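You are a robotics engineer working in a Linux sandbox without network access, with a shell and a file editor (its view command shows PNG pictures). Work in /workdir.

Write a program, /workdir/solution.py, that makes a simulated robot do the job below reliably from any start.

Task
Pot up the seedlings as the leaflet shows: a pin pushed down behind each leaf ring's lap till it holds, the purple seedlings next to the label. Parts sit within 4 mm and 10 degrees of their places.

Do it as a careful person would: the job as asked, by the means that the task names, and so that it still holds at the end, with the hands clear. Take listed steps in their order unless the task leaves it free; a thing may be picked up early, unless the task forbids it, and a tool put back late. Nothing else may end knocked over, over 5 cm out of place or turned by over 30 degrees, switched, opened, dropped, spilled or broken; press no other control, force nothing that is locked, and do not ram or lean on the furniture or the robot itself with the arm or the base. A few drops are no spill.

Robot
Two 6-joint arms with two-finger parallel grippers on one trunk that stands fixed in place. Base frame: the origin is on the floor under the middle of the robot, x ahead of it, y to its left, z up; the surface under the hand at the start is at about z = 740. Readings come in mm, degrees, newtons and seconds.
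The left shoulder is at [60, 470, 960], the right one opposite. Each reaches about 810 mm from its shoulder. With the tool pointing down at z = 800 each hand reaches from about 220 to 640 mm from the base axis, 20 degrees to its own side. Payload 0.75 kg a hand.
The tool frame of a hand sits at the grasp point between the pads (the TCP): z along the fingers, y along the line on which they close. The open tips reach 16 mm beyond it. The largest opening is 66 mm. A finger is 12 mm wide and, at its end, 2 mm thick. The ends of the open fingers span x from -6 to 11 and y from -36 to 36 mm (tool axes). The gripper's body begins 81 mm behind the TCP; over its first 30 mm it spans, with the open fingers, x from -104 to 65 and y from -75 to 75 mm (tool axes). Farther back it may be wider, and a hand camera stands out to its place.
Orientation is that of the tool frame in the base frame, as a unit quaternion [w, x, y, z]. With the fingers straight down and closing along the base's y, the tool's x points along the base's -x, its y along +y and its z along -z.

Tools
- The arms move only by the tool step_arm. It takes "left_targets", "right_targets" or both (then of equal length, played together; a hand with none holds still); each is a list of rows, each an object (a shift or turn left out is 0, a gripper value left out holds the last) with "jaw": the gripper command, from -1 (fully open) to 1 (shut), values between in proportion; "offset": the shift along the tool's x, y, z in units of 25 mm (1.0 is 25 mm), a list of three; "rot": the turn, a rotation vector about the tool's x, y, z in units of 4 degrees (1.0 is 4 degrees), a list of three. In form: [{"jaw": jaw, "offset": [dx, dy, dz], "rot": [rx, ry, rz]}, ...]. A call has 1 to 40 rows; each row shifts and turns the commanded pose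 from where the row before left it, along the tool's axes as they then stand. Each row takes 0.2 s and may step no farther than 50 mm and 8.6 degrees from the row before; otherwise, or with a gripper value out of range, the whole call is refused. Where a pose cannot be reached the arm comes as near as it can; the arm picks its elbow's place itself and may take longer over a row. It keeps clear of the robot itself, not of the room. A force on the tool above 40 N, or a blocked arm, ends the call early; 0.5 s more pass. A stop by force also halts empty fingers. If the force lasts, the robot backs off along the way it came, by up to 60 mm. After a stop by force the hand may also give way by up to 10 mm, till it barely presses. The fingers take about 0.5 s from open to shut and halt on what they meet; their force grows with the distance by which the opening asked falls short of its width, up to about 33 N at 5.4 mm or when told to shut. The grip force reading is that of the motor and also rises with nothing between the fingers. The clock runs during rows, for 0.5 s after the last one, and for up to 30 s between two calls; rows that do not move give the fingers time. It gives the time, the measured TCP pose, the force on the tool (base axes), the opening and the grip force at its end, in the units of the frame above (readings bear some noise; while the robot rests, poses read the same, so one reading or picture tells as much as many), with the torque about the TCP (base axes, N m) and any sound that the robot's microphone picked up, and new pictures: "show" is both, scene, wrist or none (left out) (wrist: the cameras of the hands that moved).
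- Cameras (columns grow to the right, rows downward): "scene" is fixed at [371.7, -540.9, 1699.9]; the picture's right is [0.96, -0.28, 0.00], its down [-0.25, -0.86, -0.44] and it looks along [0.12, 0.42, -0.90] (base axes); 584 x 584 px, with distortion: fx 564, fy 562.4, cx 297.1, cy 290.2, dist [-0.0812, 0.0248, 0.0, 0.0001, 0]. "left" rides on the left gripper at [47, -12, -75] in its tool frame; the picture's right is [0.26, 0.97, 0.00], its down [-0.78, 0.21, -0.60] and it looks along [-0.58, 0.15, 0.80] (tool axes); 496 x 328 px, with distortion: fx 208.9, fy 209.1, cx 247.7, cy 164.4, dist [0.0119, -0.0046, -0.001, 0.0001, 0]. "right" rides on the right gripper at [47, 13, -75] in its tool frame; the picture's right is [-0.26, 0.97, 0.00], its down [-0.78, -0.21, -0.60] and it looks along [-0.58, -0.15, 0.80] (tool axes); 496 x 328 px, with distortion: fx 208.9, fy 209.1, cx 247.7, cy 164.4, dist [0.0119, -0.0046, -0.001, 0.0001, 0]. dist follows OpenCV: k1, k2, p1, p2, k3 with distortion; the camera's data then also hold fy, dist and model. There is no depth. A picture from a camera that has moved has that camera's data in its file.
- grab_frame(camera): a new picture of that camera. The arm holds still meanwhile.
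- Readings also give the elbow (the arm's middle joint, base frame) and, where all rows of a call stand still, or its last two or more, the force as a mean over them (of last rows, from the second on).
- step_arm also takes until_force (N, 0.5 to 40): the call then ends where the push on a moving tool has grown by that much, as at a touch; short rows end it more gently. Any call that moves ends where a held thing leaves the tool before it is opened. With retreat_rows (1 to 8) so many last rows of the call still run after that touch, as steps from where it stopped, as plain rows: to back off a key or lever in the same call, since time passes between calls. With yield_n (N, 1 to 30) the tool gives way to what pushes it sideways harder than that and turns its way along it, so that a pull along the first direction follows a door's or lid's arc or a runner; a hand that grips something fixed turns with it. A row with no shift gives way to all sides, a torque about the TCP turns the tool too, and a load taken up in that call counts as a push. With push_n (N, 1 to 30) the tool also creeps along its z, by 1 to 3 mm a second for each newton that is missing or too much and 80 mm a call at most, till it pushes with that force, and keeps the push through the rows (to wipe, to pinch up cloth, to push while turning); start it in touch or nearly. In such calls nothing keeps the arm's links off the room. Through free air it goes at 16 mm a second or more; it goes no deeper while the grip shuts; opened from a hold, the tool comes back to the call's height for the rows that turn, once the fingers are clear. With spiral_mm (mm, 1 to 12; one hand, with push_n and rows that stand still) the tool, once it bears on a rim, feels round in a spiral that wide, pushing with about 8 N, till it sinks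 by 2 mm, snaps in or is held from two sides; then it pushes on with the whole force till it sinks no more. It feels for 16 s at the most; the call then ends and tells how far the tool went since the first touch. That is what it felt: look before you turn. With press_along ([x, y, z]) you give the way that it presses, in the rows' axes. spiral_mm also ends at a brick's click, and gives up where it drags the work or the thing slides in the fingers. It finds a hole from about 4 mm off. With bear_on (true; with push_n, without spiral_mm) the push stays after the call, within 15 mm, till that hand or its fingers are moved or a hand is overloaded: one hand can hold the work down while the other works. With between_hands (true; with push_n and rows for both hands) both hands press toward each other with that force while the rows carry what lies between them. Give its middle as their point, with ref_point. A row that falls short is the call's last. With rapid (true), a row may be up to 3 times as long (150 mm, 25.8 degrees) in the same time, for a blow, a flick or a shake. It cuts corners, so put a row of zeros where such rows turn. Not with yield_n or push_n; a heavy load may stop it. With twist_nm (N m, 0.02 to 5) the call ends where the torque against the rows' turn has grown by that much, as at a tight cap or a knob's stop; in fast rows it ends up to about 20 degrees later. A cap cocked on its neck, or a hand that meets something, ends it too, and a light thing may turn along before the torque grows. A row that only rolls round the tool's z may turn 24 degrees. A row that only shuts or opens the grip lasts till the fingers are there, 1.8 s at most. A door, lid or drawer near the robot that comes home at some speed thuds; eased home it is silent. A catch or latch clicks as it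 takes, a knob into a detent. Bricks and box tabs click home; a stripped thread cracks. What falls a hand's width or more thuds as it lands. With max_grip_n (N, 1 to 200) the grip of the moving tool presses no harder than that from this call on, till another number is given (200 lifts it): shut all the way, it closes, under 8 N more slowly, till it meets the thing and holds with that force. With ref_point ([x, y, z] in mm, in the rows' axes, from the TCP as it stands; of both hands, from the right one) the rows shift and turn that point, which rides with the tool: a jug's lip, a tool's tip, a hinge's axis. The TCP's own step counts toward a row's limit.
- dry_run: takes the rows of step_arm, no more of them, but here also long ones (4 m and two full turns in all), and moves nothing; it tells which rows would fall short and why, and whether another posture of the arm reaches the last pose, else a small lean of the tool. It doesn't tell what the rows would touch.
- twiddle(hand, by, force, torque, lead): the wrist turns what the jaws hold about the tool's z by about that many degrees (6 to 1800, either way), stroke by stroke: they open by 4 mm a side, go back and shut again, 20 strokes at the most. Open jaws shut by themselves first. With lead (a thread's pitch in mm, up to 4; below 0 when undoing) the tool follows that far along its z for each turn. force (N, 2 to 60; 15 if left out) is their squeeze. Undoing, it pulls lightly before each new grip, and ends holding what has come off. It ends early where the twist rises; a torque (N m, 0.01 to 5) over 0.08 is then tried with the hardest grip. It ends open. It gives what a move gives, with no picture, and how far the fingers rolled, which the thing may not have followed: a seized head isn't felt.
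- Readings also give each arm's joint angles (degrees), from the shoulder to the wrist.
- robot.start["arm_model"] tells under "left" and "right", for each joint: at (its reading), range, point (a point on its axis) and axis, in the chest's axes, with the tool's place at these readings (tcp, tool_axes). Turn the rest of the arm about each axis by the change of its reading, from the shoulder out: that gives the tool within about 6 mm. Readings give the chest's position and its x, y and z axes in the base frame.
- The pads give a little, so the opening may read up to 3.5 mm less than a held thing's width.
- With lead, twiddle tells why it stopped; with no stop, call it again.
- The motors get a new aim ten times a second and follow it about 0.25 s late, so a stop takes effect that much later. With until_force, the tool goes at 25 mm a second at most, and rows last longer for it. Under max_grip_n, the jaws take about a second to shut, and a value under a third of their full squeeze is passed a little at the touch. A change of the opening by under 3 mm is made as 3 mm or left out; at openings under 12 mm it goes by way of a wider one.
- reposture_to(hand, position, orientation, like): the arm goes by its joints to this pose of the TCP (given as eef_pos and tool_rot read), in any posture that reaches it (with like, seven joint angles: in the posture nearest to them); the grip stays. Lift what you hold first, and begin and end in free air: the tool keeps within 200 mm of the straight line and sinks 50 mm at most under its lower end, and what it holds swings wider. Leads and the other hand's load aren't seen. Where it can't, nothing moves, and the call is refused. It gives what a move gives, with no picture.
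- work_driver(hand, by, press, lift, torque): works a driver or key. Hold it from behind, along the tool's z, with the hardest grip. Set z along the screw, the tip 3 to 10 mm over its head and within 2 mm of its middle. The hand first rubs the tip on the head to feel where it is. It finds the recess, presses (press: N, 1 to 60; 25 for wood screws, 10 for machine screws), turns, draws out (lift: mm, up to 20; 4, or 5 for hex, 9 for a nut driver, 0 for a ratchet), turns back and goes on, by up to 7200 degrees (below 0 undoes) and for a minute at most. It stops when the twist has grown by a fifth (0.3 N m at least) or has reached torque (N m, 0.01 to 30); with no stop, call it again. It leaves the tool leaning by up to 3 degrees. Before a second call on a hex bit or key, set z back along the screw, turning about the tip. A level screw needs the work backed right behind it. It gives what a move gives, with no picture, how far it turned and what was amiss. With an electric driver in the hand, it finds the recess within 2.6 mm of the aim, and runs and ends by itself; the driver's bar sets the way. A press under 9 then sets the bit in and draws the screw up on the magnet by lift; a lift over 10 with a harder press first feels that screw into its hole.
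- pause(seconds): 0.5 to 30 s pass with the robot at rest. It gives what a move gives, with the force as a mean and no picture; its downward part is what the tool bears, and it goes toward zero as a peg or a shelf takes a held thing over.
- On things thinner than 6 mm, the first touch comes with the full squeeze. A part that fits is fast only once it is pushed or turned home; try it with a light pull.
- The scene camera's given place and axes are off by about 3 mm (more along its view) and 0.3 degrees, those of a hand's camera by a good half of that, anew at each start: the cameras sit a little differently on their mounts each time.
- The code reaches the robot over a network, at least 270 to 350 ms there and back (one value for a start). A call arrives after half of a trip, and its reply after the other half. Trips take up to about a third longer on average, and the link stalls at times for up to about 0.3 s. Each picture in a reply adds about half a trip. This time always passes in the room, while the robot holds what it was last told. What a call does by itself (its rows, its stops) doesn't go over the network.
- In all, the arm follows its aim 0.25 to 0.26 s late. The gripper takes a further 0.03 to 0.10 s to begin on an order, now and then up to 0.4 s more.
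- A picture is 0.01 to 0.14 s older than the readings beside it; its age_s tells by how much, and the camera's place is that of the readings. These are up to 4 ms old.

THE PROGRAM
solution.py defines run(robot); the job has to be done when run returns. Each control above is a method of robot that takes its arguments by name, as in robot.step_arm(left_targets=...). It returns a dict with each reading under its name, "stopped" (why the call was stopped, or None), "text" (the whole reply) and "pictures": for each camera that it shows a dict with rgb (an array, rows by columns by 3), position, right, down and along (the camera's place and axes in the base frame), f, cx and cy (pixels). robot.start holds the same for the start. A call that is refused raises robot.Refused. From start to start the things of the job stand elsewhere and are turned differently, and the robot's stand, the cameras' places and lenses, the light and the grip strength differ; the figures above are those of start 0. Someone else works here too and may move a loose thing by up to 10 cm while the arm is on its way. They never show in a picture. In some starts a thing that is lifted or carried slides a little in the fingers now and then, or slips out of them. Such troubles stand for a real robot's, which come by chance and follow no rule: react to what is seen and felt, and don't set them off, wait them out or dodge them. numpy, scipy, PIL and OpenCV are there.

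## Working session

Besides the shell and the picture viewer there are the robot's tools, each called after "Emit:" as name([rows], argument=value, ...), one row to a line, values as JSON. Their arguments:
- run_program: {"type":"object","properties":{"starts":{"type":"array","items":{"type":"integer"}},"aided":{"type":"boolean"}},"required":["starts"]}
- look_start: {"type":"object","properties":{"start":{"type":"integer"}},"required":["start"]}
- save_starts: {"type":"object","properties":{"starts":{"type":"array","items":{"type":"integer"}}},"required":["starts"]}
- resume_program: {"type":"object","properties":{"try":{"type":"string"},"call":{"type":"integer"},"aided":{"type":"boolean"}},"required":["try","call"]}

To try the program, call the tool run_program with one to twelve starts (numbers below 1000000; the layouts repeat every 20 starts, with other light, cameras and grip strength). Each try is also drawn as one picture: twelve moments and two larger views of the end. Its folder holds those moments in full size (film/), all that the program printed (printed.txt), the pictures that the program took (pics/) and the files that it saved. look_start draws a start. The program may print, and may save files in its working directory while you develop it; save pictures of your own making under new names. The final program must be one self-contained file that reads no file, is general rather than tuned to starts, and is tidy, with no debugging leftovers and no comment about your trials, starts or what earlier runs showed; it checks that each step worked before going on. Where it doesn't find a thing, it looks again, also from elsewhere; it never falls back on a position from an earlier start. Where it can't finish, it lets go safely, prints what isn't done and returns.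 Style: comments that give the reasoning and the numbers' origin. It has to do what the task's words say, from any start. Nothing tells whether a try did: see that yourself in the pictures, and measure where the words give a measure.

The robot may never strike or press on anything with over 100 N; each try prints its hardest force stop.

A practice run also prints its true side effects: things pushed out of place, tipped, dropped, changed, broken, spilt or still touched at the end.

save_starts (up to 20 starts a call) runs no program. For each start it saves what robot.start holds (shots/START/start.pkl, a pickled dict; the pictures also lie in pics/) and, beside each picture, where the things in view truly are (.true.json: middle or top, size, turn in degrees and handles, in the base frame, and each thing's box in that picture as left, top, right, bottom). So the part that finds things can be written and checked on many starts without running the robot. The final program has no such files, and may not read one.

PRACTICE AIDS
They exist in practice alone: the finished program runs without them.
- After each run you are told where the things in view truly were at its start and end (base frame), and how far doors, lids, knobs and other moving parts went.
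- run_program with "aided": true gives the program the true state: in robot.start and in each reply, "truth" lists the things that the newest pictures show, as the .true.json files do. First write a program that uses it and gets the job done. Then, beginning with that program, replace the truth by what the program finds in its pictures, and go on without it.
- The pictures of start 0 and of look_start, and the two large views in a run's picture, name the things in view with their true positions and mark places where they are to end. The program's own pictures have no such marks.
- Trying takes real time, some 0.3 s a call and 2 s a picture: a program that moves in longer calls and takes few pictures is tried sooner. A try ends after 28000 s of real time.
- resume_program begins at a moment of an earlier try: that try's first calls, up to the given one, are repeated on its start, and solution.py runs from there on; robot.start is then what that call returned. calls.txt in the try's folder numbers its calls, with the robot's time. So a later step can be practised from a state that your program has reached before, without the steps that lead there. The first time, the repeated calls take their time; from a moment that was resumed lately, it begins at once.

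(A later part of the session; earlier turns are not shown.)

```bash
cd /workdir; cat src/s1*.py src/s2*.py
```

```text
"""Pot up six seedlings as the leaflet shows.

The leaflet's steps are: the tray, a leaf ring in each of its six collars, a pin behind each
ring's lap, three purple seedlings in the row at the label's slot, three green ones in the
other row, and the label.

Rings and pins stand on a board to the left of the mat, seedlings and label on one to its
right. The tray is first slid to where the left hand can work upright over all its collars.
The right hand passes the seedlings on by way of the mat, and puts in the label.

The arms' readings are off by more than a pin allows. So both arms are calibrated on the
tray, and every part is measured with the hand's camera three times: before it is gripped,
in the fingers together with its seat, and after it is let go. A step that fails is begun
anew from what is then seen.
"""
import collections
import copy
import itertools
import re

import cv2
import numpy as np
from scipy import ndimage
from scipy.optimize import least_squares

# ---------------------------------------------------------------------------
# Small geometry helpers. Lengths are in mm and angles in degrees throughout.
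# ---------------------------------------------------------------------------
UP = np.array([0.0, 0.0, 1.0])
DOWN = np.diag([-1.0, 1.0, -1.0])  # fingers straight down, camera on the robot's side


class Trouble(Exception):
    """A step did not work out; the text says what was seen or felt."""


class Stuck(Trouble):
    """Trouble that another try would only make worse."""


def turn(vector):
    """Rotation matrix of a rotation vector."""
    return cv2.Rodrigues(np.radians(np.asarray(vector, float)))[0]


def turn_of(matrix):
    """Rotation vector of a rotation matrix."""
    return np.degrees(cv2.Rodrigues(np.ascontiguousarray(matrix))[0].ravel())


def about_z(angle):
    return turn([0, 0, angle])


def about_y(angle):
    return turn([0, angle, 0])


def wrap(angle, period=360.0):
    return (angle + period / 2) % period - period / 2


def unit(v):
    return v / (np.linalg.norm(v, axis=-1, keepdims=True) + 1e-12)


def bearing(v):
    return np.degrees(np.arctan2(v[1], v[0]))


def heading(angle):
    return about_z(angle)[:, 0]


def at(xy, z):
    return np.array([xy[0], xy[1], z], float)


def apart(a, b):
    """Distance as seen from above."""
    return float(np.hypot(a[0] - b[0], a[1] - b[1]))


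def tilt_of(axis):
    return float(np.degrees(np.arccos(np.clip(unit(axis)[2], -1, 1))))


def attitude(yaw, lean=0.0):
    """Tool axes with level jaws, facing `yaw`, the tips leaning that way by `lean`."""
    return about_z(yaw) @ about_y(-lean) @ DOWN


def placed(points, pose):
    """Points of a thing's own frame in the base frame; pose is (x, y, yaw)."""
    return np.asarray(points, float) @ about_z(pose[2]).T + at(pose, 0)


def line(a, b, count):
    """Points on a line, without its ends (corners blur in a picture)."""
    return np.linspace(np.asarray(a, float), np.asarray(b, float), count + 2)[1:-1]


def circle(centre, radius, count=48):
    a = np.linspace(0, 2 * np.pi, count, endpoint=False)
    return np.asarray(centre, float) + radius * np.c_[np.cos(a), np.sin(a), 0 * a]


def arc(centre, radius, middle, half, count):
    a = np.radians(middle + np.linspace(-half, half, count))
    return np.asarray(centre, float) + radius * np.c_[np.cos(a), np.sin(a), 0 * a]


class Body:
    """Where a thing is: the origin and axes of its own frame, in the base frame."""

    def __init__(self, place, axes):
        self.place, self.axes = np.asarray(place, float), axes

    def put(self, place, axes):
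        """The same thing somewhere else."""
        other = copy.copy(self)
        other.place, other.axes = np.asarray(place, float), axes
        return other

    def point(self, points):
        return self.place + np.asarray(points, float) @ self.axes.T

    def local(self, points):
        return (np.asarray(points, float) - self.place) @ self.axes

    def moved(self, values):
        """Shifted by three values and turned about its origin by three more."""
        return self.put(self.place + values[:3], turn([values[3], values[4], 0]) @ about_z(values[5]) @ self.axes)

    def raised(self, by):
        return self.put(self.place + by * UP, self.axes)

    def upright(self, twist=0.0):
        return self.put(self.place, about_z(self.yaw + twist))

    def within(self, frame):
        """The same body in the frame of another one."""
        return self.put(frame.local(self.place), frame.axes.T @ self.axes)

    def carried(self, frame):
        """A body that is given in the frame of another one, in the base frame."""
        return self.put(frame.point(self.place), frame.axes @ self.axes)

    def hand_pose(self, held):
        """Where the hand is when the thing that it holds as `held` is here."""
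        axes = self.axes @ held.axes.T
        return self.place - axes @ held.place, axes

    @property
    def yaw(self):
        return bearing(self.axes[:, 0])

    @property
    def tilt(self):
        return tilt_of(self.axes[:, 2])


# ---------------------------------------------------------------------------
# The arms
# ---------------------------------------------------------------------------
OPEN = 66.0  # largest opening
SHUT = 0.5  # a smaller reading means empty fingers; on a pin it is 1.2
TIP = np.array([4.0, 0.0, 15.0])  # middle of the fingers' ends in the tool frame
TIP_CORNERS = np.array([[-6.0, 0.0, 16.0], [11.0, 0.0, 16.0]])  # as the robot's description gives them

# Friction holds each joint (base, shoulder, elbow, forearm, wrist, roll) anywhere in a band
# about its command, and the arm's weight shifts that band. These are the leads of the command
# that keep a joint going backward and forward, as small test steps show them with the hand
# 500 mm out. They are refined from the readings while the arm works.
LEADS = np.array([[-0.27, -1.90, -1.00, -0.15, -0.17, -0.35], [0.23, -0.29, -0.20, 0.15, 0.07, 0.15]])
SMALLEST_STEP = np.array([0.04, 0.04, 0.08, 0.04, 0.03, 0.1])  # under 0.5 mm at the tool
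STIFFNESS = 2400.0  # of shoulder and elbow, in N mm per degree, as measured against the tray
EASY_REACH = 580.0  # of the wrist from the shoulder, with the elbow still bent by 30 degrees


def eased(rows):
    """Shares of a way for each row, slower at both ends."""
    t = np.linspace(0, 1, int(1.2 * rows) + 2)[1:]
    return t - np.sin(2 * np.pi * t) / (4 * np.pi)


class Arm:
    """One arm: kinematics, moves that make up for the joints' friction, pictures.

    Poses given to and returned by its methods are true ones: the motors' readings
    corrected by `error` (an offset for each joint and a shift), which `calibrate`
    finds from pictures of the tray.
    """

    def __init__(self, robot, side):
        self.robot, self.side = robot, side
        model = robot.start["arm_model"][side]
        points = np.array(model["point"])
        self.shoulder = points[1] + robot.start["chest position"]
        self.upper = np.linalg.norm(points[3] - points[1])
        self.fore = np.linalg.norm(points[5] - points[3])
        self.hand = np.linalg.norm(model["tcp"] - points[5])
        self.error = np.zeros(9)
        self.leads, self.doubt = LEADS.copy(), np.full(6, 0.1)
        self.opening, self.snapped, self.astray = OPEN, False, True
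        self.held = self.source = None  # the part in the hand: in the tool frame, and where it came from
        self.grip = None  # the tool's pose when it took that part
        self.lost_at = None  # where a part may have been left behind
        self.read(robot.start)
        self.command = self.joints.copy()
        picture, (place, axes) = robot.start["pictures"][side], self.forward(self.joints)
        self.mount_axes = axes.T @ camera_axes(picture)
        self.mount = axes.T @ (picture["position"] - place)

    # -- kinematics: a base turn, two links and a wrist whose three axes meet --

    def forward(self, q):
        a, b = np.radians([q[1], q[1] + q[2]])
        out = self.upper * np.sin(a) + self.fore * np.sin(b)
        high = self.upper * np.cos(a) + self.fore * np.cos(b)
        axes = about_z(q[0]) @ about_y(q[1] + q[2]) @ about_z(q[3]) @ about_y(q[4]) @ about_z(q[5])
        return self.shoulder + out * heading(q[0]) + high * UP + self.hand * axes[:, 2], axes

    def inverse(self, place, axes):
        wrist = place - self.hand * axes[:, 2] - self.shoulder
        cosine = (wrist @ wrist - self.upper ** 2 - self.fore ** 2) / (2 * self.upper * self.fore)
        bend = np.arccos(np.clip(cosine, -1, 1))
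        lift = np.arctan2(np.hypot(*wrist[:2]), wrist[2]) - np.arctan2(
            self.fore * np.sin(bend), self.upper + self.fore * np.cos(bend))
        m = (about_z(bearing(wrist)) @ about_y(np.degrees(lift + bend))).T @ axes
        return np.r_[bearing(wrist), np.degrees([
            lift, bend, np.arctan2(m[1, 2], m[0, 2]), np.arccos(np.clip(m[2, 2], -1, 1)),
            np.arctan2(m[2, 1], -m[2, 0])])]

    def slack(self, place, axes):
        """Degrees left before the arm is too stretched, folded or twisted to work well.

        The shoulder ends at 81 degrees from upright and the roll at 175; a straight
        elbow or wrist is singular.
        """
        q = self.joints_for(place, axes)
        return min(77 - q[1], (q[2] - 34) / 2, 150 - q[2], (q[4] - 18) / 2, 118 - q[4],
                   (75 - abs(q[3])) / 2, (165 - abs(q[5])) / 2)

    # -- readings --

    def read(self, reply):
        self.reply = reply
        w, *v = unit(np.array(reply[self.side + "_tool_rot"]))
        axes = turn(unit(np.array(v)) * 2 * np.degrees(np.arctan2(np.linalg.norm(v), w)))
        self.joints = self.inverse(np.array(reply[self.side + "_eef_pos"]), axes)
        self.width = reply[self.side + "_width"]
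        self.snapped |= "snap" in reply["text"]

    def pose_at(self, joints, error=None):
        error = self.error if error is None else error
        place, axes = self.forward(joints + error[:6])
        return place + error[6:], axes

    def joints_for(self, place, axes):
        return self.inverse(place - self.error[6:], axes) - self.error[:6]

    @property
    def place(self):
        return self.pose_at(self.joints)[0]

    @property
    def axes(self):
        return self.pose_at(self.joints)[1]

    @property
    def tool(self):
        return Body(*self.pose_at(self.joints))

    def point(self, in_tool):
        return self.tool.point(in_tool)

    # -- moving --

    def rows_for(self, commands):
        """Rows of step_arm for joint commands, and for each row the number of commands before it."""
        rows, done, (place, axes) = [], [], self.forward(self.command)
        jaw = float(np.clip(1 - 2 * self.opening / OPEN, -1, 1))
        for index, q in enumerate(commands):
            next_place, next_axes = self.forward(q)
            shift, spin = next_place - place, turn_of(axes.T @ next_axes)
            parts = int(max(np.linalg.norm(shift) / 48, np.linalg.norm(spin) / 8.3)) + 1
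            for _ in range(parts):
                rows.append({"jaw": jaw, "offset": (axes.T @ shift / parts / 25).round(6).tolist(),
                             "rot": (spin / parts / 4).round(6).tolist()})
                done.append(index)
                axes = axes @ turn(spin / parts)
            place, axes = next_place, next_axes
        return rows, done

    def send(self, commands, look=False, **options):
        """Play joint commands. Returns the picture at their end, if asked for."""
        while len(commands):
            rows, done = self.rows_for(commands)
            count = len(commands) if len(rows) <= 40 else done[40]
            shown = {"show": "wrist"} if look and count == len(commands) else {}
            targets = [row for row, index in zip(rows, done) if index < count]
            self.read(self.robot.step_arm(**{self.side + "_targets": targets}, **shown, **options))
            self.command, stopped = np.array(commands[count - 1], float), self.reply["stopped"]
            if stopped or "out of reach" in self.reply["text"]:
                # The rest of the rows was dropped, and the arm is now told to stay where it is.
                self.command = self.joints + np.minimum(self.lead(self.joints, 1), 0)  # it has sagged since
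                self.doubt, self.astray = self.doubt + 0.1, True
                if "left the tool" not in (stopped or ""):
                    raise Trouble(f"the {self.side} arm stopped: {stopped or 'out of reach'}")
                # A light grip on something soft sets this stop off, too. So the place is noted,
                # the move goes on, and the next picture tells whether the thing is gone.
                self.lost_at = self.place
                row = re.search(r"row (\d+)", stopped)
                count = min(done[int(row.group(1)) - 1] if row else count, len(commands) - 1)
            commands = commands[count:]
        return View(self) if look else None

    def lead(self, q, way):
        """How far the command must lie ahead of joints that go one way (-1, 1) or are to rest (0)."""
        place, axes = self.forward(q)
        load = apart(place - 0.7 * self.hand * axes[:, 2], self.shoulder) / 500  # on the shoulder
        return (self.leads.mean(0) + way * (self.leads[1] - self.leads[0]) / 2) * [1, load, 1, 1, 1, 1]

    def follow(self, path, look=False, free=True):
        """Lead the joints along a path, and leave them in the middle of their bands, where they don't creep.

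        Unless the hand may bear on something (`free` false), the lag that is left at the
        end teaches where the bands lie.
        """
        commands, start, last, way = [], self.joints, self.joints, np.zeros(6)
        for q in path:
            moves = np.abs(q - last) > SMALLEST_STEP
            way, last = np.where(moves, np.sign(q - last), way), np.where(moves, q, last)
            commands.append(last + self.lead(last, way))
        view = self.send(commands + commands[-1:] * 2 + [last + self.lead(last, 0)], look)
        if free:
            # A Kalman filter on each band's place; a single move ends about 0.15 degrees off by chance.
            self.doubt += 0.001 + 0.0002 * np.abs(last - start).max()
            short = np.clip(last - self.joints, -1, 1)
            gain = self.doubt / (self.doubt + 0.15 ** 2) * ((way != 0) | (np.abs(short) > 0.2))
            self.doubt *= 1 - gain
            usual = LEADS[1] - LEADS[0]
            width = np.clip(self.leads[1] - self.leads[0] + 0.1 * way * np.clip(short, -0.2, 0.2), 0.6 * usual, 2 * usual)
            self.leads = self.leads.mean(0) + gain * short + np.outer([-0.5, 0.5], width)
        return view

    def reposture(self, place, axes):
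        """Go to a pose in free air by the robot's own planner, after which the command is known exactly."""
        q = self.joints_for(place, axes)
        q = q + self.lead(q, 0)
        place, axes = self.forward(q)
        half_turn = np.radians(turn_of(axes)) / 2
        angle = np.linalg.norm(half_turn)
        try:
            self.read(self.robot.reposture_to(
                hand=self.side, position=place.tolist(), orientation=[np.cos(angle), *(np.sin(angle) * unit(half_turn))]))
            self.command, self.leads = q, self.leads - self.leads.mean(0) + LEADS.mean(0)
        except self.robot.Refused:
            pass  # nothing has moved, and `follow` learns the lag in time
        self.doubt, self.astray = self.doubt + 0.02, False

    def straight(self, start, end, step):
        """Joint angles along a straight line between two poses, at about `step` mm a row."""
        spin = turn_of(end[1] @ start[1].T)
        rows = max(np.linalg.norm(end[0] - start[0]) / step, np.linalg.norm(spin) / min(5.0, step / 2))
        return [self.joints_for(start[0] + s * (end[0] - start[0]), turn(s * spin) @ start[1]) for s in eased(rows)]

    def move(self, place, axes=None, step=15.0, look=False, free=True):
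        end = place, self.axes if axes is None else axes
        return self.follow(self.straight((self.place, self.axes), end, step), look, free)

    def within_reach(self, place, axes):
        """The place, drawn toward the shoulder as far as the arm needs it."""
        back = unit(at(self.shoulder - place, 0))
        return next((place + d * back for d in range(0, 300, 4) if self.joints_for(place + d * back, axes)[2] > 20), place)

    def travel(self, place, axes, height, look=False):
        """Up to `height`, across and down again.

        Across it goes joint by joint, which never winds the wrist past its stop and bows
        upward, not downward.
        """
        stops = [(self.place, self.axes)]
        for p, a in stops[0], (place, axes):
            stops.append((self.within_reach(at(p, max(height, p[2])), a), a))
        if self.astray and height:  # after a stop the command is known only roughly
            self.move(*stops[1])
            self.reposture(*stops[1])
            stops[0] = stops[1]
        first, last = (self.joints_for(*stop) for stop in stops[1:])
        rows = max(np.linalg.norm(stops[2][0] - stops[1][0]) / 30, np.abs(last - first).max() / 6)
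        return self.follow(self.straight(*stops[:2], 20) + [first + s * (last - first) for s in eased(rows)]
                           + self.straight(stops[2], (place, axes), 15), look)

    def lean_for(self, points, facing):
        """The least lean with which the tool reaches points near the table, facing that way."""
        offset = (np.asarray(points) - self.shoulder)[..., :2]
        along = offset @ heading(facing)[:2]
        room = along ** 2 - (offset ** 2).sum(-1) + EASY_REACH ** 2
        needed = np.where(room > 0, along - np.sqrt(np.abs(room)), np.inf)
        return np.degrees(np.arcsin(np.clip(needed / self.hand, 0, 1)))

    def facing(self, point):
        return bearing(point - self.shoulder)

    def jacobian(self, in_tool):
        """Shift of a point of the tool per degree of each joint."""
        def where(q):
            place, axes = self.pose_at(q)
            return place + axes @ in_tool
        return np.array([(where(self.joints + d) - where(self.joints)) / 0.01 for d in np.eye(6) * 0.01]).T

    def nudge(self, shift, in_tool, look=False, free=True):
        """Shift a point of the tool by a millimetre or two.

        The big joints stick and slip in steps of 1 to 2 mm, the wrist's in steps of a
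        third of that. So the wrist does all sideways work and the shoulder the height.
        """
        used, rows = ([1, 3, 4], 3) if shift[2] else ([3, 4], 2)
        change = np.zeros(6)
        change[used] = np.linalg.solve(self.jacobian(in_tool)[:rows, used], shift[:rows])
        return self.follow([self.joints + change], look, free)

    def trim(self, in_tool, target, within=0.7, height=2.0, tries=6):
        """Take out what friction has left of a move, going by the readings."""
        for _ in range(tries):
            miss = target - self.point(in_tool)
            miss[2] *= abs(miss[2]) > height
            if np.linalg.norm(miss) < within or self.astray:
                break
            if np.linalg.norm(miss) < 6:
                self.nudge(miss, in_tool)
            else:
                self.move(self.place + miss, step=3.0)

    def bring(self, in_tool, target, axes, within=0.7, step=10.0):
        """Bring a point of the tool to a target."""
        self.move(target - axes @ in_tool, axes, step)
        self.trim(in_tool, target, within)

    def ease(self, in_tool, mouth, depth):
        """Let a point of the tool sink into a hole in the smallest steps that friction allows, lined up before each.

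        1.2 N are a step of 2 or 3 mm in free air. It ends early where 3 N more don't move the
        point, or half of that at the hole's mouth, where it may stand on an edge.
        """
        target, load, enough = mouth - depth * UP, 1.2, 1.2
        for _ in range(25):
            above = self.point(in_tool)[2] - mouth[2]
            if above < -depth or load > enough + (1.5 if -2 < above < 3.5 else 3):
                break
            arc = self.jacobian(in_tool)[:, 1]  # the shoulder's arc leads inward, so each step starts farther out
            aim = target + 1.3 * arc / arc[2]
            self.trim(in_tool, aim, 0.7, np.inf, 3)
            height = self.point(in_tool)[2]
            self.bear(in_tool, aim, load)
            load, enough = (load, load) if self.point(in_tool)[2] < height - 0.8 else (load + 0.65, enough)

    def press(self, in_tool, target, most):
        """Push a point of the tool down to a target, or until a snap is heard or it bears `most` newtons.

        Sending the tool deeper would not do: under load the shoulder lags behind and the wrist
        doesn't, which swings the tips out by half the lag. So the load is put on shoulder and
        elbow in small steps, and the wrist keeps the point over the target.
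        """
        load, self.snapped = 0.0, False
        for _ in range(50):
            if self.snapped or load > most or self.point(in_tool)[2] < target[2]:
                break
            arc = self.jacobian(in_tool)[:, 1]
            self.bear(in_tool, target + arc / arc[2], 1.5 + 1.2 * load)
            load = max((self.command - self.joints - self.lead(self.joints, 1))[1] / self.give(in_tool)[1], 0)
        for rest in np.arange(load - 6, 0, -6):
            self.bear(in_tool, target, rest)

    def give(self, in_tool):
        """Degrees by which shoulder and elbow yield to each newton from below."""
        return -np.degrees(self.jacobian(in_tool)[2]) * [0, 1, 1, 0, 0, 0] / STIFFNESS

    def bear(self, in_tool, target, load):
        """Hold a point of the tool over a target, and bear down on it with a load."""
        miss, change = (target - self.point(in_tool))[:2], np.zeros(6)
        if np.linalg.norm(miss) > 0.7:
            change[3:5] = np.linalg.solve(self.jacobian(in_tool)[:2, 3:5], miss)
        way = np.r_[0, 1, 0, np.clip(change[3:5] / 0.1, -1, 1), 0]
        command = self.joints + change + self.lead(self.joints, way) + load * self.give(in_tool)
        self.send([(self.command + command) / 2, command])

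    def jaws(self, opening, force=200, rows=4):
        self.opening = opening
        self.send([self.command] * rows, max_grip_n=force)

    def look(self):
        return self.send([self.command], look=True)
```

```bash
cd /workdir; cat src/s6*.py; cat dev/e20.py; cat dev/sub.py; ls runs | tail -30
```

```text
class Pin(Part):
    """Its frame lies at its blunt end, z up along it."""

    NAME, HEIGHT, RADIUS, PERIOD = "pin", 40.0, 1.5, 1
    IN_HAND = np.array([4.0, 0.0, 7.0])  # the pads hold its last 9 mm; 18 stay above the ring
    FACINGS = (165, 150, 135)  # the lap beside it, so the camera sees best where the pocket is narrow
    OPENING, GRIP, CARRY = 24.0, (0.0, 4), 865.0  # a light grip shuts slowly; struck by a finger, it would jam in its holder
    LOOK, HOVERS = 35.0, (54.0, 30.0)
    DEPTH = 22.0  # of its point under the ring's rim when it snaps in

    def hulls(self):
        return [self.point(np.r_[circle((0, 0, 0), 2, 6), circle((0, 0, -self.HEIGHT), 2, 6)])]

    def streak(self, view, images, tops, along):
        """For the pin with its blunt end at each of some places: how far it stands out from both sides, that far along it."""
        points = (tops - np.multiply.outer(along, self.axes[:, 2])[:, None])
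        side = 3.2 * unit(np.cross(self.axes[:, 2], points - view.eye))
        profiles = np.array([view.read(image, [points, points + side, points - side]) for image in images])
        return (profiles[:, 0] - profiles[:, 1:].max(1)).max(0)

    def fit(self, view):
        """The pin in its holder, or None: a streak that is brighter or yellower than wood, and ends at the right height."""
        images = [cv2.GaussianBlur(view.rgb @ np.float32(mix), (0, 0), 0.5) / view.around
                  for mix in ([0.2, 0.2, 0.2], [0.65, 0.35, -0.8])]
        tops = view.plan(view.light, self.place, self.place[2], 9, 0.5)[2].reshape(-1, 3)
        shaft, beyond = (self.streak(view, images, tops, along) for along in (np.linspace(1, 15, 6), [-3, -6]))
        score = (shaft.mean(0) - beyond.clip(0).mean(0)) * view.sees(tops)
        return self.put(tops[score.argmax()], self.axes) if score.max() > 5 else None  # bare wood gives 3, a pin 9 or more

    def locate(self, view, gripped=False):
        return self.fit_held(view) if gripped else self.fit(view)

    def fit_held(self, view):
        """The pin in the hand, from where its streak ends and the outline there. None if it isn't seen.

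        One picture can't tell how far it sticks out, so that is taken as it was.
        """
        held = self.within(view.tool)
        image = 0.7 * view.warmth - 0.6 * view.greenness + 0.4 * view.light  # pale orange against tray, mat and leaf

        def body(values):
            top = held.place + [0, values[2] - held.place[1], 0]
            up = unit(top - [*values[:2], held.foot[2]])
            front = unit(np.cross(held.axes[:, 1], up))
            return held.put(top, np.c_[front, np.cross(up, front), up]).carried(view.tool)

        def outline(values):
            pin, curves = body(values), []
            side = unit(np.cross(pin.axes[:, 2], pin.place - view.eye))
            for sign, kind in (-1, "rise"), (1, "fall"):
                shaft, neck, point = (pin.foot + up * pin.axes[:, 2] + sign * radius * side
                                      for up, radius in ((20, self.RADIUS), (7, self.RADIUS), (0, 0.2)))
                curves += [Curve(line(a, b, 8), image, kind, 8, view.whole) for a, b in ((shaft, neck), (neck, point))]
            return curves

        # Light and shade change along the pin, so any clear streak counts the same.
        feet = np.array([[x, y, held.foot[2]] for x in np.arange(-6, 22, 0.5) for y in np.arange(-3, 3.1, 0.5)])
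        tops = view.tool.point(feet - held.foot + held.place)
        shaft, beyond = (np.tanh(self.streak(view, [image], tops, self.HEIGHT + along).clip(0) / 30).mean(0)
                         for along in (np.linspace(-13, -3, 5), np.linspace(1, 9, 5)))
        x, y, _ = feet[(shaft - beyond).argmax()]
        fit = Fit(view, outline, [x, y, y], [1, 1, 1], (2, 1.5, 1.5))
        pin = body(fit.values)
        pin.match = fit
        return pin if fit.share > 0.5 and (shaft - beyond).max() > 0.4 else None


UNTIL=None
KEY={'ring':'ring','pin':'pin','seedling':'seedl','label':'label'}
def _sh(self,a,r):
    arm=a[0];r=arm.source;return (arm.held.NAME,'at',B(r),'true',tru(arm,KEY[r.NAME],r.place),'lean %.0f'%tilt_of(-arm.axes[:,2]),'w',arm.width)
trace(Job,'take',_sh)
trace(Job,'carry',lambda s,a,r:(a[0].held.place.round(1),turn_of(a[0].held.axes.T@a[0].axes.T@a[1].axes).round(1),'sh %.2f'%a[0].held.match.share if hasattr(a[0].held,'match') else '','w',a[0].width))
trace(Job,'track_tray',lambda s,a,r:(None if r is None else round(r,1),s.tray.round(1)))
trace(Job,'check',lambda s,a,r:(a[1].NAME,a[2],B(s.seated[a[1].NAME,a[2]]),'true',tru(a[0],KEY[a[1].NAME],s.on_tray(a[1]).place),'tray',[(t['centre'],t['yaw']) for t in things(a[0].reply,'tray')]))
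trace(Job,'relay_place',lambda s,a,r:B(r))
trace(Job,'find',lambda s,a,r:(r.NAME,r.colour,B(r),len(s.loose)))
trace(Arm,"press",lambda s,a,r:(s.snapped,(s.point(a[0])-a[1]).round(1)))
trace(Arm,"ease",lambda s,a,r:(s.point(a[0])-a[1]).round(1))
trace(Job,'see_board')
_fs=fit_slot
def fit_slot(v,t):
    r=_fs(v,t);log('slot',t,None if r is None else r-t);return r
trace(Job,'see_ring',lambda s,a,r:r and (B(r),r.sure,'tip in ring',r.local(a[0].arm.point(a[0].arm.held.foot)).round(1)))
_be=Arm.bear
def _bear(self,in_tool,target,load):
    _be(self,in_tool,target,load);log('  bear z %.1f load %.1f'%(self.point(in_tool)[2],load),(self.point(in_tool)-target).round(1),'lag %.1f'%((self.command-self.joints-self.lead(self.joints,1))[1]/self.give(in_tool)[1]),'F',self.force[2],'w',self.width)
Arm.bear=_bear
logtrims()
for _n in ('tray',*KEY):
    def _mk(name,f):
        def wrapper(self,k):
            log('##',name,k,'t=%.0f'%max(self.left.reply['time'],self.right.reply['time']))
            try: f(self,k)
            except Trouble as e: log('FAILED',name,k,e);raise
            if not any(n==name for n,_ in self.undone()):
                checkpoint(self,name,self.left.robot)
                if name==UNTIL: raise Done()
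        return wrapper
    setattr(Job,'seat_'+_n,_mk(_n,getattr(Job,'seat_'+_n)))
class Done(Exception): pass
_run=run
def run(robot):
    try:
        if robot.start['time']<1: return _run(robot)
        j=restore(robot);j.goal=j.goal if j.goal is not None else j.tray.copy()
        j.work()
        for a in j.left,j.right: j.leave(a)
    except Done: pass
    except Trouble as e: log('TROUBLE',e)
    finally: dump(robot)
_lo=Ring.locate
def _loc(self,view,gripped=False):
    r=_lo(self,view,gripped)
    if gripped and self.foot[2]<COLLAR: log('INCOLLAR',r and (round(r.tilt,1),(view.tool.axes.T@r.axes[:,2]).round(2),(view.tool.axes.T@(r.foot-self.foot)).round(1)),tru(view.arm,'ring',self.place))
    return r
Ring.locate=_loc
def sub(fn,*pairs):
    import glob
    fn=glob.glob('/workdir/src/'+fn+'*.py')[0] if '/' not in fn else fn
    s=open(fn).read()
    for a,b in pairs:
        assert a in s,(fn,a)
        s=s.replace(a,b)
    open(fn,'w').write(s)
059_start59
059_start60
059_start61
059_start62
060_start48
061_start54
062_start63
062_start64
062_start65
062_start67
062_start68
062_start69
062_start70
062_start71
062_start72
062_start73
063_start63
064_start63
065_start60
066_start74
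066_start75
066_start76
066_start77
066_start78
066_start79
066_start80
066_start81
066_start82
066_start83
067_start63
```

```bash
cd /workdir; cat dev/e25.py; for d in runs/067*; do echo $d; cat $d/printed.txt | head -40; done
```

```text
def run(robot):
    r=robot.start
    a=Arm(type('R',(),{'start':pickle.load(open('/workdir/shots/3/start.pkl','rb'))}),'left');a.robot=robot;a.read(r)
    def step(ws,**k):
        t=a.reply['time'];a.read(robot.step_arm(left_targets=[{'jaw':1-2*w/66} for w in ws],**k))
        return '%.1f/%.0f/%.1fs'%(a.width,a.reply['left_grip_force'],a.reply['time']-t)
    def where(): return [(t['centre'],t['tilt']) for t in a.reply['truth'] if ('pin' in t['name'] and t['centre'][1]>170) or ('board' in t['name'] and t['centre'][1]>0)]
    for name,seq in [('4,200',[([0]*7,4),([0]*4,200),([0]*4,200)]),('4,60',[([0]*7,4),([0]*4,60)]),('4,25',[([0]*7,4),([0]*4,25)]),('4,15,200',[([0]*7,4),([0]*4,15),([0]*4,200)]),('4,reshut',[([0]*7,4),([1,0,0,0],200)]),('ramp',[([16,12,8,8,4.5,4.5,0,0,0],200)]),('28',[([0]*7,28)]),('fast',[([0]*7,200)])]:
        for i in range(4):
            log(name,[step(w,max_grip_n=f) for w,f in seq],where());step([24]*3,max_grip_n=200)
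runs/067_start63
```

```bash
cd /workdir; ls runs/067_start63; cut -c1-110 runs/067_start63/dbg.txt; cp -r src tmp/src_ctx12a
```

```text
calls.txt
dbg.txt
film
film.png
moves.txt
printed.txt
solution.py
4,200 ['1.7/11/3.4s', '1.7/11/1.6s', '1.7/11/1.6s'] []
4,200 ['1.7/18/3.4s', '1.7/17/1.7s', '1.7/17/1.6s'] []
4,200 ['2.2/4/3.4s', '1.4/28/1.6s', '1.4/28/1.6s'] []
4,200 ['2.0/11/3.6s', '2.0/11/1.6s', '2.0/11/1.6s'] []
4,60 ['1.7/17/3.4s', '1.7/17/1.6s'] []
4,60 ['2.2/5/3.2s', '1.4/28/1.6s'] []
4,60 ['2.2/5/3.6s', '1.4/28/1.6s'] []
4,60 ['2.0/11/3.4s', '2.0/11/1.6s'] []
4,25 ['1.7/17/3.4s', '1.4/28/1.6s'] []
4,25 ['2.2/5/3.2s', '1.4/28/1.6s'] []
4,25 ['2.0/11/3.4s', '1.4/28/1.6s'] []
4,25 ['2.0/11/3.4s', '1.4/28/1.6s'] []
4,15,200 ['2.0/11/3.4s', '1.7/15/1.6s', '1.4/28/1.6s'] []
4,15,200 ['2.2/5/3.2s', '1.8/13/1.6s', '1.4/28/1.6s'] []
4,15,200 ['2.0/11/3.4s', '1.7/15/1.6s', '1.6/28/1.6s'] []
4,15,200 ['2.0/10/3.4s', '1.8/14/1.6s', '1.4/28/1.7s'] []
4,reshut ['2.2/5/3.6s', '1.4/28/1.8s'] []
4,reshut ['2.0/11/3.4s', '2.0/11/11.2s'] []
4,reshut ['1.7/17/3.4s', '1.7/17/1.6s'] []
4,reshut ['2.2/4/3.4s', '1.4/28/1.9s'] []
ramp ['1.4/28/2.6s'] []
ramp ['1.6/28/3.4s'] []
ramp ['1.6/28/3.2s'] []
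ramp ['1.6/28/3.4s'] []
28 ['1.4/28/2.4s'] []
28 ['1.6/28/2.4s'] []
28 ['1.4/28/2.4s'] []
28 ['1.4/28/2.4s'] []
fast ['1.4/28/2.4s'] []
fast ['1.4/28/2.4s'] []
fast ['1.4/28/2.4s'] []
fast ['1.4/28/2.4s'] []
```

```bash
cd /workdir; cat src/s8*.py; cat src/s5*.py
```

```text
# ---------------------------------------------------------------------------
# The job
# ---------------------------------------------------------------------------
CLEAR = 870.0  # from this height of the TCP the empty fingers clear leaves, label and card
MOST_TWIST = 7.0  # the task's 10 degrees, less what a fit may err
WORK_YAW = -180.0  # the tray's label side toward the right arm, its front toward the left


def view_pose(arm, target, facing, lean, height):
    """A hand pose whose camera sees the target above the fingers, where nothing hides it."""
    axes = attitude(facing, lean)
    eye_height = height + (axes @ arm.mount)[2]
    eye = at(target - heading(facing) * (eye_height - target[2]) * np.tan(np.radians(lean + 16)), eye_height)
    return arm.within_reach(eye - axes @ arm.mount, axes), axes


def look_at(arm, target, twist=0.0, lean=5.0, height=900.0):
    """Take a picture of a place; `twist` turns the hand away from the arm's own direction."""
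    target = np.asarray(target, float)
    clear = max(CLEAR, arm.held.CARRY if arm.held else 0)
    view = arm.travel(*view_pose(arm, target, arm.facing(target) + twist, lean, height), clear, look=True)
    if arm.held:
        arm.held.carried(view.tool).hide(view)
    return view


def holds(arm, places, lean):
    """The ways to hold a part with that lean, in the hand's frame, that leave the arm room at all its places."""
    part = places[0]
    for facing in places[-1].FACINGS:
        axes = attitude(facing, lean).T
        held = part.put(part.IN_HAND - axes @ part.PIVOT, axes)
        if all(arm.slack(*place.raised(up).hand_pose(held)) > 0 for place in places for up in (0, 50)):
            yield held


def plan_grip(arm, *places):
    """The most upright of those holds, or None."""
    return next((held for lean in range(0, places[0].MOST_LEAN + 1, 2) for held in holds(arm, places, lean)), None)


def ring_seat(socket):
    """Where a ring belongs in the tray's frame: its lap faces the front."""
    return Ring(SOCKETS[socket] + (SEAT + Ring.HEIGHT) * UP, np.eye(3))


def seedling_seat(socket):
    return Seedling(SOCKETS[socket] + (SEAT + Seedling.HEIGHT) * UP, np.eye(3), "purple" if socket < 3 else "green", True)


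def park(arm):
    arm.travel(arm.shoulder + [250, 0, 10], DOWN, 930)


class Job:
    def __init__(self, robot):
        self.left, self.right = Arm(robot, "left"), Arm(robot, "right")
        self.tray = self.goal = self.mat = None  # the tray's pose, where it is best worked on, and the mat
        self.seated = {}  # what sits in the tray, by kind and socket, in the tray's frame
        self.loose = []  # parts that were seen elsewhere
        self.board = BOARD  # height of the rings' and pins' board as the left arm reads it
        self.board_pose, self.holder = None, 0  # that board, and the holder whose pin is next
        self.failures = collections.Counter()  # of each step
        self.inspected = False

    # -- getting one's bearings --

    def find_tray(self, arm, yaw=None):
        """Look for the tray from high up, from one place after another."""
        middle = np.array([470.0, 40.0, PLATE]) if self.tray is None else at(self.tray, PLATE)
        for dx, dy, twist in (0, 0, 0), (0, 0, 40), (-70, 70, -40), (-70, -70, 0), (60, 70, 20), (60, -70, -20):
            view = look_at(arm, middle + [dx, dy, 0], twist, 12, 970)
            fit = search_tray(view, yaw)
            if fit:
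                return view, fit
        raise Trouble("the tray is not seen")

    def get_bearings(self, arm):
        """Calibrate an arm and its camera on the tray. Returns the pictures taken."""
        side = np.sign(arm.shoulder[1])
        for _ in range(3):
            view, fit = self.find_tray(arm)
            tray = fit.values[:3]
            # Each joint's offset shows only if the views differ in that joint.
            views = [view] + [look_at(arm, at(tray, PLATE), side * twist, lean, height) for twist, lean, height in (
                (-55, 15, 900), (-20, 30, 880), (0, 0, 870), (35, 15, 870), (75, 25, 900), (60, 0, 930))]
            boards = [look_at(arm, at(tray + [-40, side * reach, 0], PLATE), twist, 0, 960)
                      for reach, twist in ((200, 0), (330, 0))]
            calibrate_mount(arm, views + boards)
            for _ in range(2):  # the second round starts from better guesses
                sightings = []
                for view in views:
                    view.correct()
                    fit = fit_tray(view, tray, rough=True) or search_tray(view)
                    if fit:
                        fit.values[2] = tray[2] + wrap(fit.values[2] - tray[2])
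                        sightings.append((view, fit))
                        tray, misses = calibrate(arm, sightings)
            if len(sightings) >= 5 and np.sort(misses)[-2] < 6:
                self.tray = tray
                for view in views + boards:
                    view.correct()
                return views + boards
        raise Trouble(f"the {arm.side} camera's pictures of the tray do not agree")

    def track_tray(self, view, *also):
        """Update the tray's pose from a picture, where parts may be in the way. Returns how far it has moved, or None."""
        view, parts = copy.copy(view), [*map(self.on_tray, (*self.seated.values(), *also)), *self.loose]
        for hides_rims in True, False:  # the rings hide the collars, but their rims serve as well
            unhidden, view.free = view.free, view.free.copy()
            for part in parts:
                if isinstance(part, Ring) != hides_rims:
                    part.hide(view)
        rims = [Curve(ring.point(Ring.RIM), view.light, "line", 5, unhidden)
                for ring in self.seated.values() if isinstance(ring, Ring)]
        fit = fit_tray(view, self.tray, marks=rims) or search_tray(view, self.tray[2])
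        if not fit:
            return None
        before, self.tray = self.tray, fit.values[:3]
        return float(np.linalg.norm(corners(self.tray) - corners(before), axis=1).max())

    def on_tray(self, body):
        """A body that is given in the tray's frame, in the base frame."""
        return body.carried(Body(at(self.tray, 0), about_z(self.tray[2])))

    def in_tray(self, body):
        return body.within(Body(at(self.tray, 0), about_z(self.tray[2])))

    def over_tray(self, points, margin=0):
        return (np.abs(self.in_tray(Body(points, np.eye(3))).place)[..., :2] < TRAY_HALF + margin).all(-1)

    def see_tray(self, arm):
        """Go and look at the whole tray. Returns how far it has moved."""
        moved = self.track_tray(look_at(arm, at(self.tray, PLATE), 0, 10, 930))
        if moved is None:
            self.tray, moved = self.find_tray(arm, self.tray[2])[1].values[:3], np.inf
        return moved

    # -- step 1: the tray --

    def work_place(self):
        """Where on the mat the left hand reaches all collars, and the right one the slot, most upright."""
        middles, outline = self.mat.places(90), corners((0, 0, WORK_YAW))
        edge = np.concatenate([np.linspace(a, b, 8) for a, b in zip(outline, np.roll(outline, 1, 0))])
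        # Beside its near corner on the right, a seedling must have room to be passed from hand to hand.
        passing = placed([90, TRAY_HALF[1] + 24, 0], (0, 0, WORK_YAW))
        middles = middles[(self.mat.room(middles[:, None] + edge).min(1) > 10) & (self.mat.room(middles + passing) > 36)]
        if not len(middles):
            raise Trouble("there is no room for the tray on the mat")
        sockets = middles[:, None] + placed(SOCKETS, (0, 0, WORK_YAW))
        left = self.left.lean_for(sockets, self.left.facing(middles.mean(0))).max(1)
        right = self.right.lean_for(middles + placed(SLOT, (0, 0, WORK_YAW)), WORK_YAW + 270)
        # Pins want an upright hand more than the label does.
        effort = np.maximum(left, (right - 12) / 2) + 0.01 * middles[:, 0]
        return np.r_[middles[effort.argmin(), :2], WORK_YAW]

    def handles(self):
        """The places between two empty collars, and the hand's facings there, in the tray's frame."""
        return [((SOCKETS[a] + SOCKETS[b]) / 2, bearing(SOCKETS[a] - SOCKETS[b]) + side)
                for a, b in ((1, 4), (4, 5), (1, 2), (3, 4), (0, 1), (2, 5)) for side in (90, -90)
                if ("ring", a) not in self.seated and ("ring", b) not in self.seated]

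    def tray_within(self, leeway):
        """Whether the tray is near enough to its work place, or can't be dragged any more."""
        return self.goal is not None and (not self.handles() or max(
            apart(self.goal, self.tray) / 16, abs(wrap(self.goal[2] - self.tray[2])) / 7) < leeway)

    def pull_tray(self):
        """Draw a tray that is too far off toward the mat's middle, the shut fingers hooked into its nearest collar."""
        arm, way = self.left, unit(at(self.mat.middle, 0) - at(self.tray, 0))
        empty = [place for socket, place in enumerate(placed(SOCKETS, self.tray)) if ("ring", socket) not in self.seated]
        collar = at(min(empty, key=lambda place: apart(place, arm.shoulder)), SEAT + 4)
        lean = arm.lean_for(collar, arm.facing(collar))
        if lean > 45:  # the gripper's body would come down on the tray
            raise Trouble("the tray is out of reach")
        axes = attitude(arm.facing(collar), lean)
        arm.travel(collar + 40 * UP - axes @ TIP, axes, CLEAR)
        try:
            arm.jaws(0)
            for shift in 0 * way, 80 * way, 70 * way, 70 * way + 40 * UP:  # it leaves the collar's wall before it rises
                arm.move(collar + shift - axes @ TIP, axes, 8, free=False)
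        finally:
            arm.opening = OPEN

    def drag_tray(self, goals):
        """Slide the tray through some poses, a finger hooked into each of two neighbouring collars.

        A single round collar would twist in the fingers.
        """
        arm = self.left

        def hand_path(between, facing, lean, rows_each):
            poses = [self.tray]
            for goal in goals:
                change = np.r_[(goal - poses[-1])[:2], wrap(goal[2] - poses[-1][2])]
                rows = rows_each * max(np.linalg.norm(change[:2]) / 10, abs(change[2]) / 3)
                poses += list(poses[-1] + np.outer(eased(rows), change))
            turned = [attitude(pose[2] + facing, lean) for pose in poses]
            return [(at(placed(between, pose), PLATE + 3) - axes @ TIP, axes) for pose, axes in zip(poses, turned)]

        plan = next(((*handle, lean) for lean in range(0, 40, 4) for handle in self.handles()
                     if all(arm.slack(*pose) > 1 for pose in hand_path(*handle, lean, 0.1))), None)
        if plan is None:
            self.pull_tray()
            return
        place, axes = hand_path(*plan, 0)[0]
        moved = self.track_tray(arm.travel(place + 55 * UP, axes, CLEAR, look=True))
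        if moved is None or moved > 15:
            return
        path = hand_path(*plan, 1)
        arm.move(*path[0], step=8)
        try:
            arm.jaws(0, 20, 8)
            if abs(arm.width - 31) < 4:  # the collars' bores are 30 mm apart
                arm.follow([arm.joints_for(*pose) for pose in path[1:]], free=False)
                self.tray = goals[-1]
        finally:
            arm.jaws(OPEN)

    def seat_tray(self, _):
        """Bring the tray within reach. It is turned where the mat has most room."""
        if self.mat:
            self.see_tray(self.left)
        else:
            views = self.get_bearings(self.right)
            park(self.right)
            self.mat = Mat(self.get_bearings(self.left) + views, self.tray)
        goal = self.goal = self.work_place()
        roomy = self.mat.places(min(self.mat.room_map.max() - 3, np.hypot(*TRAY_HALF) + 18))
        middle = roomy[np.linalg.norm(roomy[:, :2] - goal[:2], axis=1).argmin(), :2]
        for _ in range(8):
            if self.tray_within(1):
                return
            twist = abs(wrap(goal[2] - self.tray[2]))
            self.drag_tray([goal] if twist < 15 else [np.r_[middle, self.tray[2]], np.r_[middle, goal[2]]])
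            self.see_tray(self.left)
        raise Trouble("the tray does not follow the hand")

# ---------------------------------------------------------------------------
# The parts. Each kind knows its shape, how it looks and how it is to be held:
#   HEIGHT   of its frame's origin above its foot
#   IN_HAND  where that origin, or else the point PIVOT, is to lie in the tool frame
#   FACINGS  directions in its own frame that the hand may face, the best first
#   OPENING  of the fingers that come down on it; GRIP: the opening and force that hold it
#   CARRY    height of the TCP at which it clears all that can be in its way
#   LOOK     how far above the grip the hand takes a last picture; HOVERS: the same above its seat
#   PERIOD   the turn after which it is the same again
# ---------------------------------------------------------------------------

class Part(Body):
    colour, sure, MOST_LEAN, PIVOT = None, True, 30, np.zeros(3)

    @property
    def foot(self):
        return self.point([0, 0, -self.HEIGHT])

    def hide(self, view):
        for hull in self.hulls():
            view.hide(hull, 3)

    def is_like(self, other):
        return (self.NAME, self.colour) == (other.NAME, other.colour)

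    def off(self, other):
        """How far it is from another pose: in mm, and in degrees of turn and of tilt."""
        return (np.linalg.norm(self.place - other.place), abs(wrap(self.yaw - other.yaw, self.PERIOD)),
                abs(self.tilt - other.tilt))

    def locate(self, view, gripped=False):
        """The part as a picture shows it near this pose, or None. It may have slid or tipped."""
        part = self.fit_held(view) if gripped else self.fit(view)
        if part:
            return part
        # Starts 8 mm and 15 degrees apart are close enough for the fit to catch.
        starts = itertools.product((0, -8, 8), (0,) if gripped else (0, -8, 8), (0, -8, 8), (0, -15, 15))
        found = (self.put(self.place + view.tool.axes @ shift, turn(tip * view.tool.axes[:, 1]) @ self.axes)
                 .fit(view, gripped=gripped, loose=True) for *shift, tip in starts)
        found = (part for part in found if part and (not gripped or part.lies_in(view.tool)))
        return max(found, key=lambda part: part.match.hit.sum(), default=None)

    def lies_in(self, hand):
        """Whether it is where the pads can hold it: midway between them, along them, and short of their ends."""
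        held = self.within(hand)
        return abs(held.place[1]) < 4 and abs(held.axes[1, 2]) < 0.15 and held.place[2] < TIP[2]

    def squashed(self, points, view, share):
        """Points of the part in the base frame, when the fingers squash it by that share of its width."""
        across = view.tool.axes[:, 1]
        return self.point(points) - share * np.outer(points @ self.axes.T @ across, across)

    @classmethod
    def distinct(cls, found):
        """Drop what was found twice or not at all."""
        parts = []
        for part in filter(None, found):
            if all(apart(part.place, other.place) > 20 for other in parts):
                parts.append(part)
        return parts


class Ring(Part):
    """Its frame lies in the middle of its rim, the lap toward -y."""

    NAME, HEIGHT, RADIUS, PERIOD = "ring", 34.0, 19.0, 360
    IN_HAND = np.array([3.5, 0.0, 0.0])  # the tips reach 15 mm down its wall, and stay above the collar
    FACINGS = (125, 110, 90, 70, 55)  # the fingers beside the lap, which the camera then sees
    OPENING, GRIP, CARRY = 58.0, (34.8, 4), 842.0  # that is about 1.5 N; squashed by 6 mm, the leaf stays bent
    LOOK, HOVERS = 45.0, (38.0, 16.0)
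    POCKET = np.array([0.0, -21.0, 0.0])  # middle of the gap behind the lap, 2 mm from its edges
    WALL = 18.25  # radius of the leaf itself
    RIM = circle((0, 0, 0), WALL, 60)  # its pale cut edge
    LAP = np.array([(18.7 + 5.25 * np.cos(np.radians(90 * a / 24)) ** 2) * heading(a - 90)
                    for a in np.linspace(-17, 17, 13)])

    def hulls(self):
        return [self.point(np.r_[circle((0, 0, 0), 20, 16), circle((0, 0, -self.HEIGHT), 20, 16), self.LAP])]

    def foot_edges(self, eye, lap_known):
        """The stretches of its foot that show from a place: through its opening, and outside, away from the lap."""
        eye, bearings = self.local(eye), np.arange(-100, 260, 6)
        outward = np.array([heading(b) for b in bearings])
        points = self.WALL * outward - self.HEIGHT * UP
        inside = np.linalg.norm(points + (eye - points) * self.HEIGHT / (self.HEIGHT + eye[2]), axis=1) < self.WALL - 2
        outside = (outward @ eye > 25) & (np.abs(wrap(bearings + 100)) > 42) & lap_known
        for shown, kind in (inside, "rise"), (outside, "fall"):
            stretches, count = ndimage.label(shown)
            yield from ((points[stretches == n], kind) for n in range(1, count + 1) if (stretches == n).sum() > 3)

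    def fit(self, view, spread=(8, 8, 3, 1, 1), reaches=(8, 5, 3), lap_known=False, gripped=False, loose=False):
        """The ring as the picture shows it, or None. If its lap isn't seen, `sure` is false and the yaw is kept."""
        if loose:
            spread, reaches = (8, 8, 8, 12, 12), (10, 6, 4, 3, 2)

        def shaped(points, values):
            return self.moved(values).squashed(points, view, values[6] / (2 * self.RADIUS))

        def rim(values):
            return [Curve(shaped(self.RIM, values), view.light, "line", 5)]

        def lap(values):
            return [Curve(shaped(self.LAP, values), view.light, "line", 4)]

        # The last value says by how much the fingers squash the ring.
        squash, doubt = (2 * self.RADIUS - 0.5 - view.width, 1.0) if gripped else (0.0, 0.01)
        fit = Fit(view, rim, np.r_[np.zeros(6), squash], [*spread, 0.01, doubt], reaches)
        # An empty collar has a pale rim, too, but no green wall. Seen from above, only the wall's lower part shows.
        wall = shaped(np.r_[self.RIM - 5 * UP, self.RIM - 20 * UP], fit.values)
        if fit.share < 0.7 or fit.seen.sum() < 18 or view.read(view.leaf(), wall) @ view.sees(wall) < 6:
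            return None
        yaws = np.arange(-24, 25, 2) if lap_known else np.arange(-180, 180, 3)
        start = max((np.r_[fit.values[:5], yaw, fit.values[6]] for yaw in yaws), key=lambda v: strength(view, lap(v), 4))
        both = Fit(view, lambda v: rim(v) + lap(v), np.r_[np.zeros(5), start[5], squash], [*spread, 10, doubt],
                   (2, 1.5), start)
        share, seen = both.share_of(1)
        sure = seen >= 8 and share > (0.6 if abs(start[5]) < 20 else 0.75)  # less will do where it is expected
        fit = both if sure else fit
        # The rim alone hardly tells the tilt, and it is the foot that has to enter the collar.
        edges, leafy = list(self.moved(fit.values).foot_edges(view.eye, sure)), view.greenness + view.warmth / 2
        whole = Fit(view, lambda v: rim(v) + [Curve(shaped(points, v), leafy, kind, 3) for points, kind in edges],
                    fit.values, [*spread[:3], 6, 6, 0.01, doubt], (9, 6, 3, 2, 2))
        share, seen = whole.share_of(1, 1 + len(edges))
        fit = whole if share > 0.6 and seen >= 10 and whole.share > 0.7 else fit
        ring = self.moved(fit.values)
        ring.sure, ring.match = sure, fit
        return ring

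    def fit_held(self, view):
        return self.fit(view, (3, 3, 2, 1.5, 1.5), lap_known=True, gripped=True)

    @classmethod
    def search(cls, view, centre, half, level=BOARD):
        """Upright rings round a place: a pale circle of the right size with darker green in it."""
        ridge = view.light - cv2.GaussianBlur(view.light, (0, 0), 1.6)
        ridge, seen, grid = view.plan(np.clip(ridge, 0, 8), centre, level + cls.HEIGHT, half, 1.0)
        leaf = view.plan(view.leaf(), centre, level + cls.HEIGHT, half, 1.0)[0]
        radius = np.hypot(*np.meshgrid(*[np.arange(-22, 23)] * 2))
        score = local_mean(ridge, seen, np.abs(radius - cls.WALL) < 1.3, 0.6) * local_mean(leaf, seen, radius < 21, 0.5)
        return cls.distinct(cls(grid[index], np.eye(3)).fit(view, (3, 3, 3, 1, 1), (4, 3, 2))
                            for index in peaks(score, 9, 25) if score[index] > 0.25)
```

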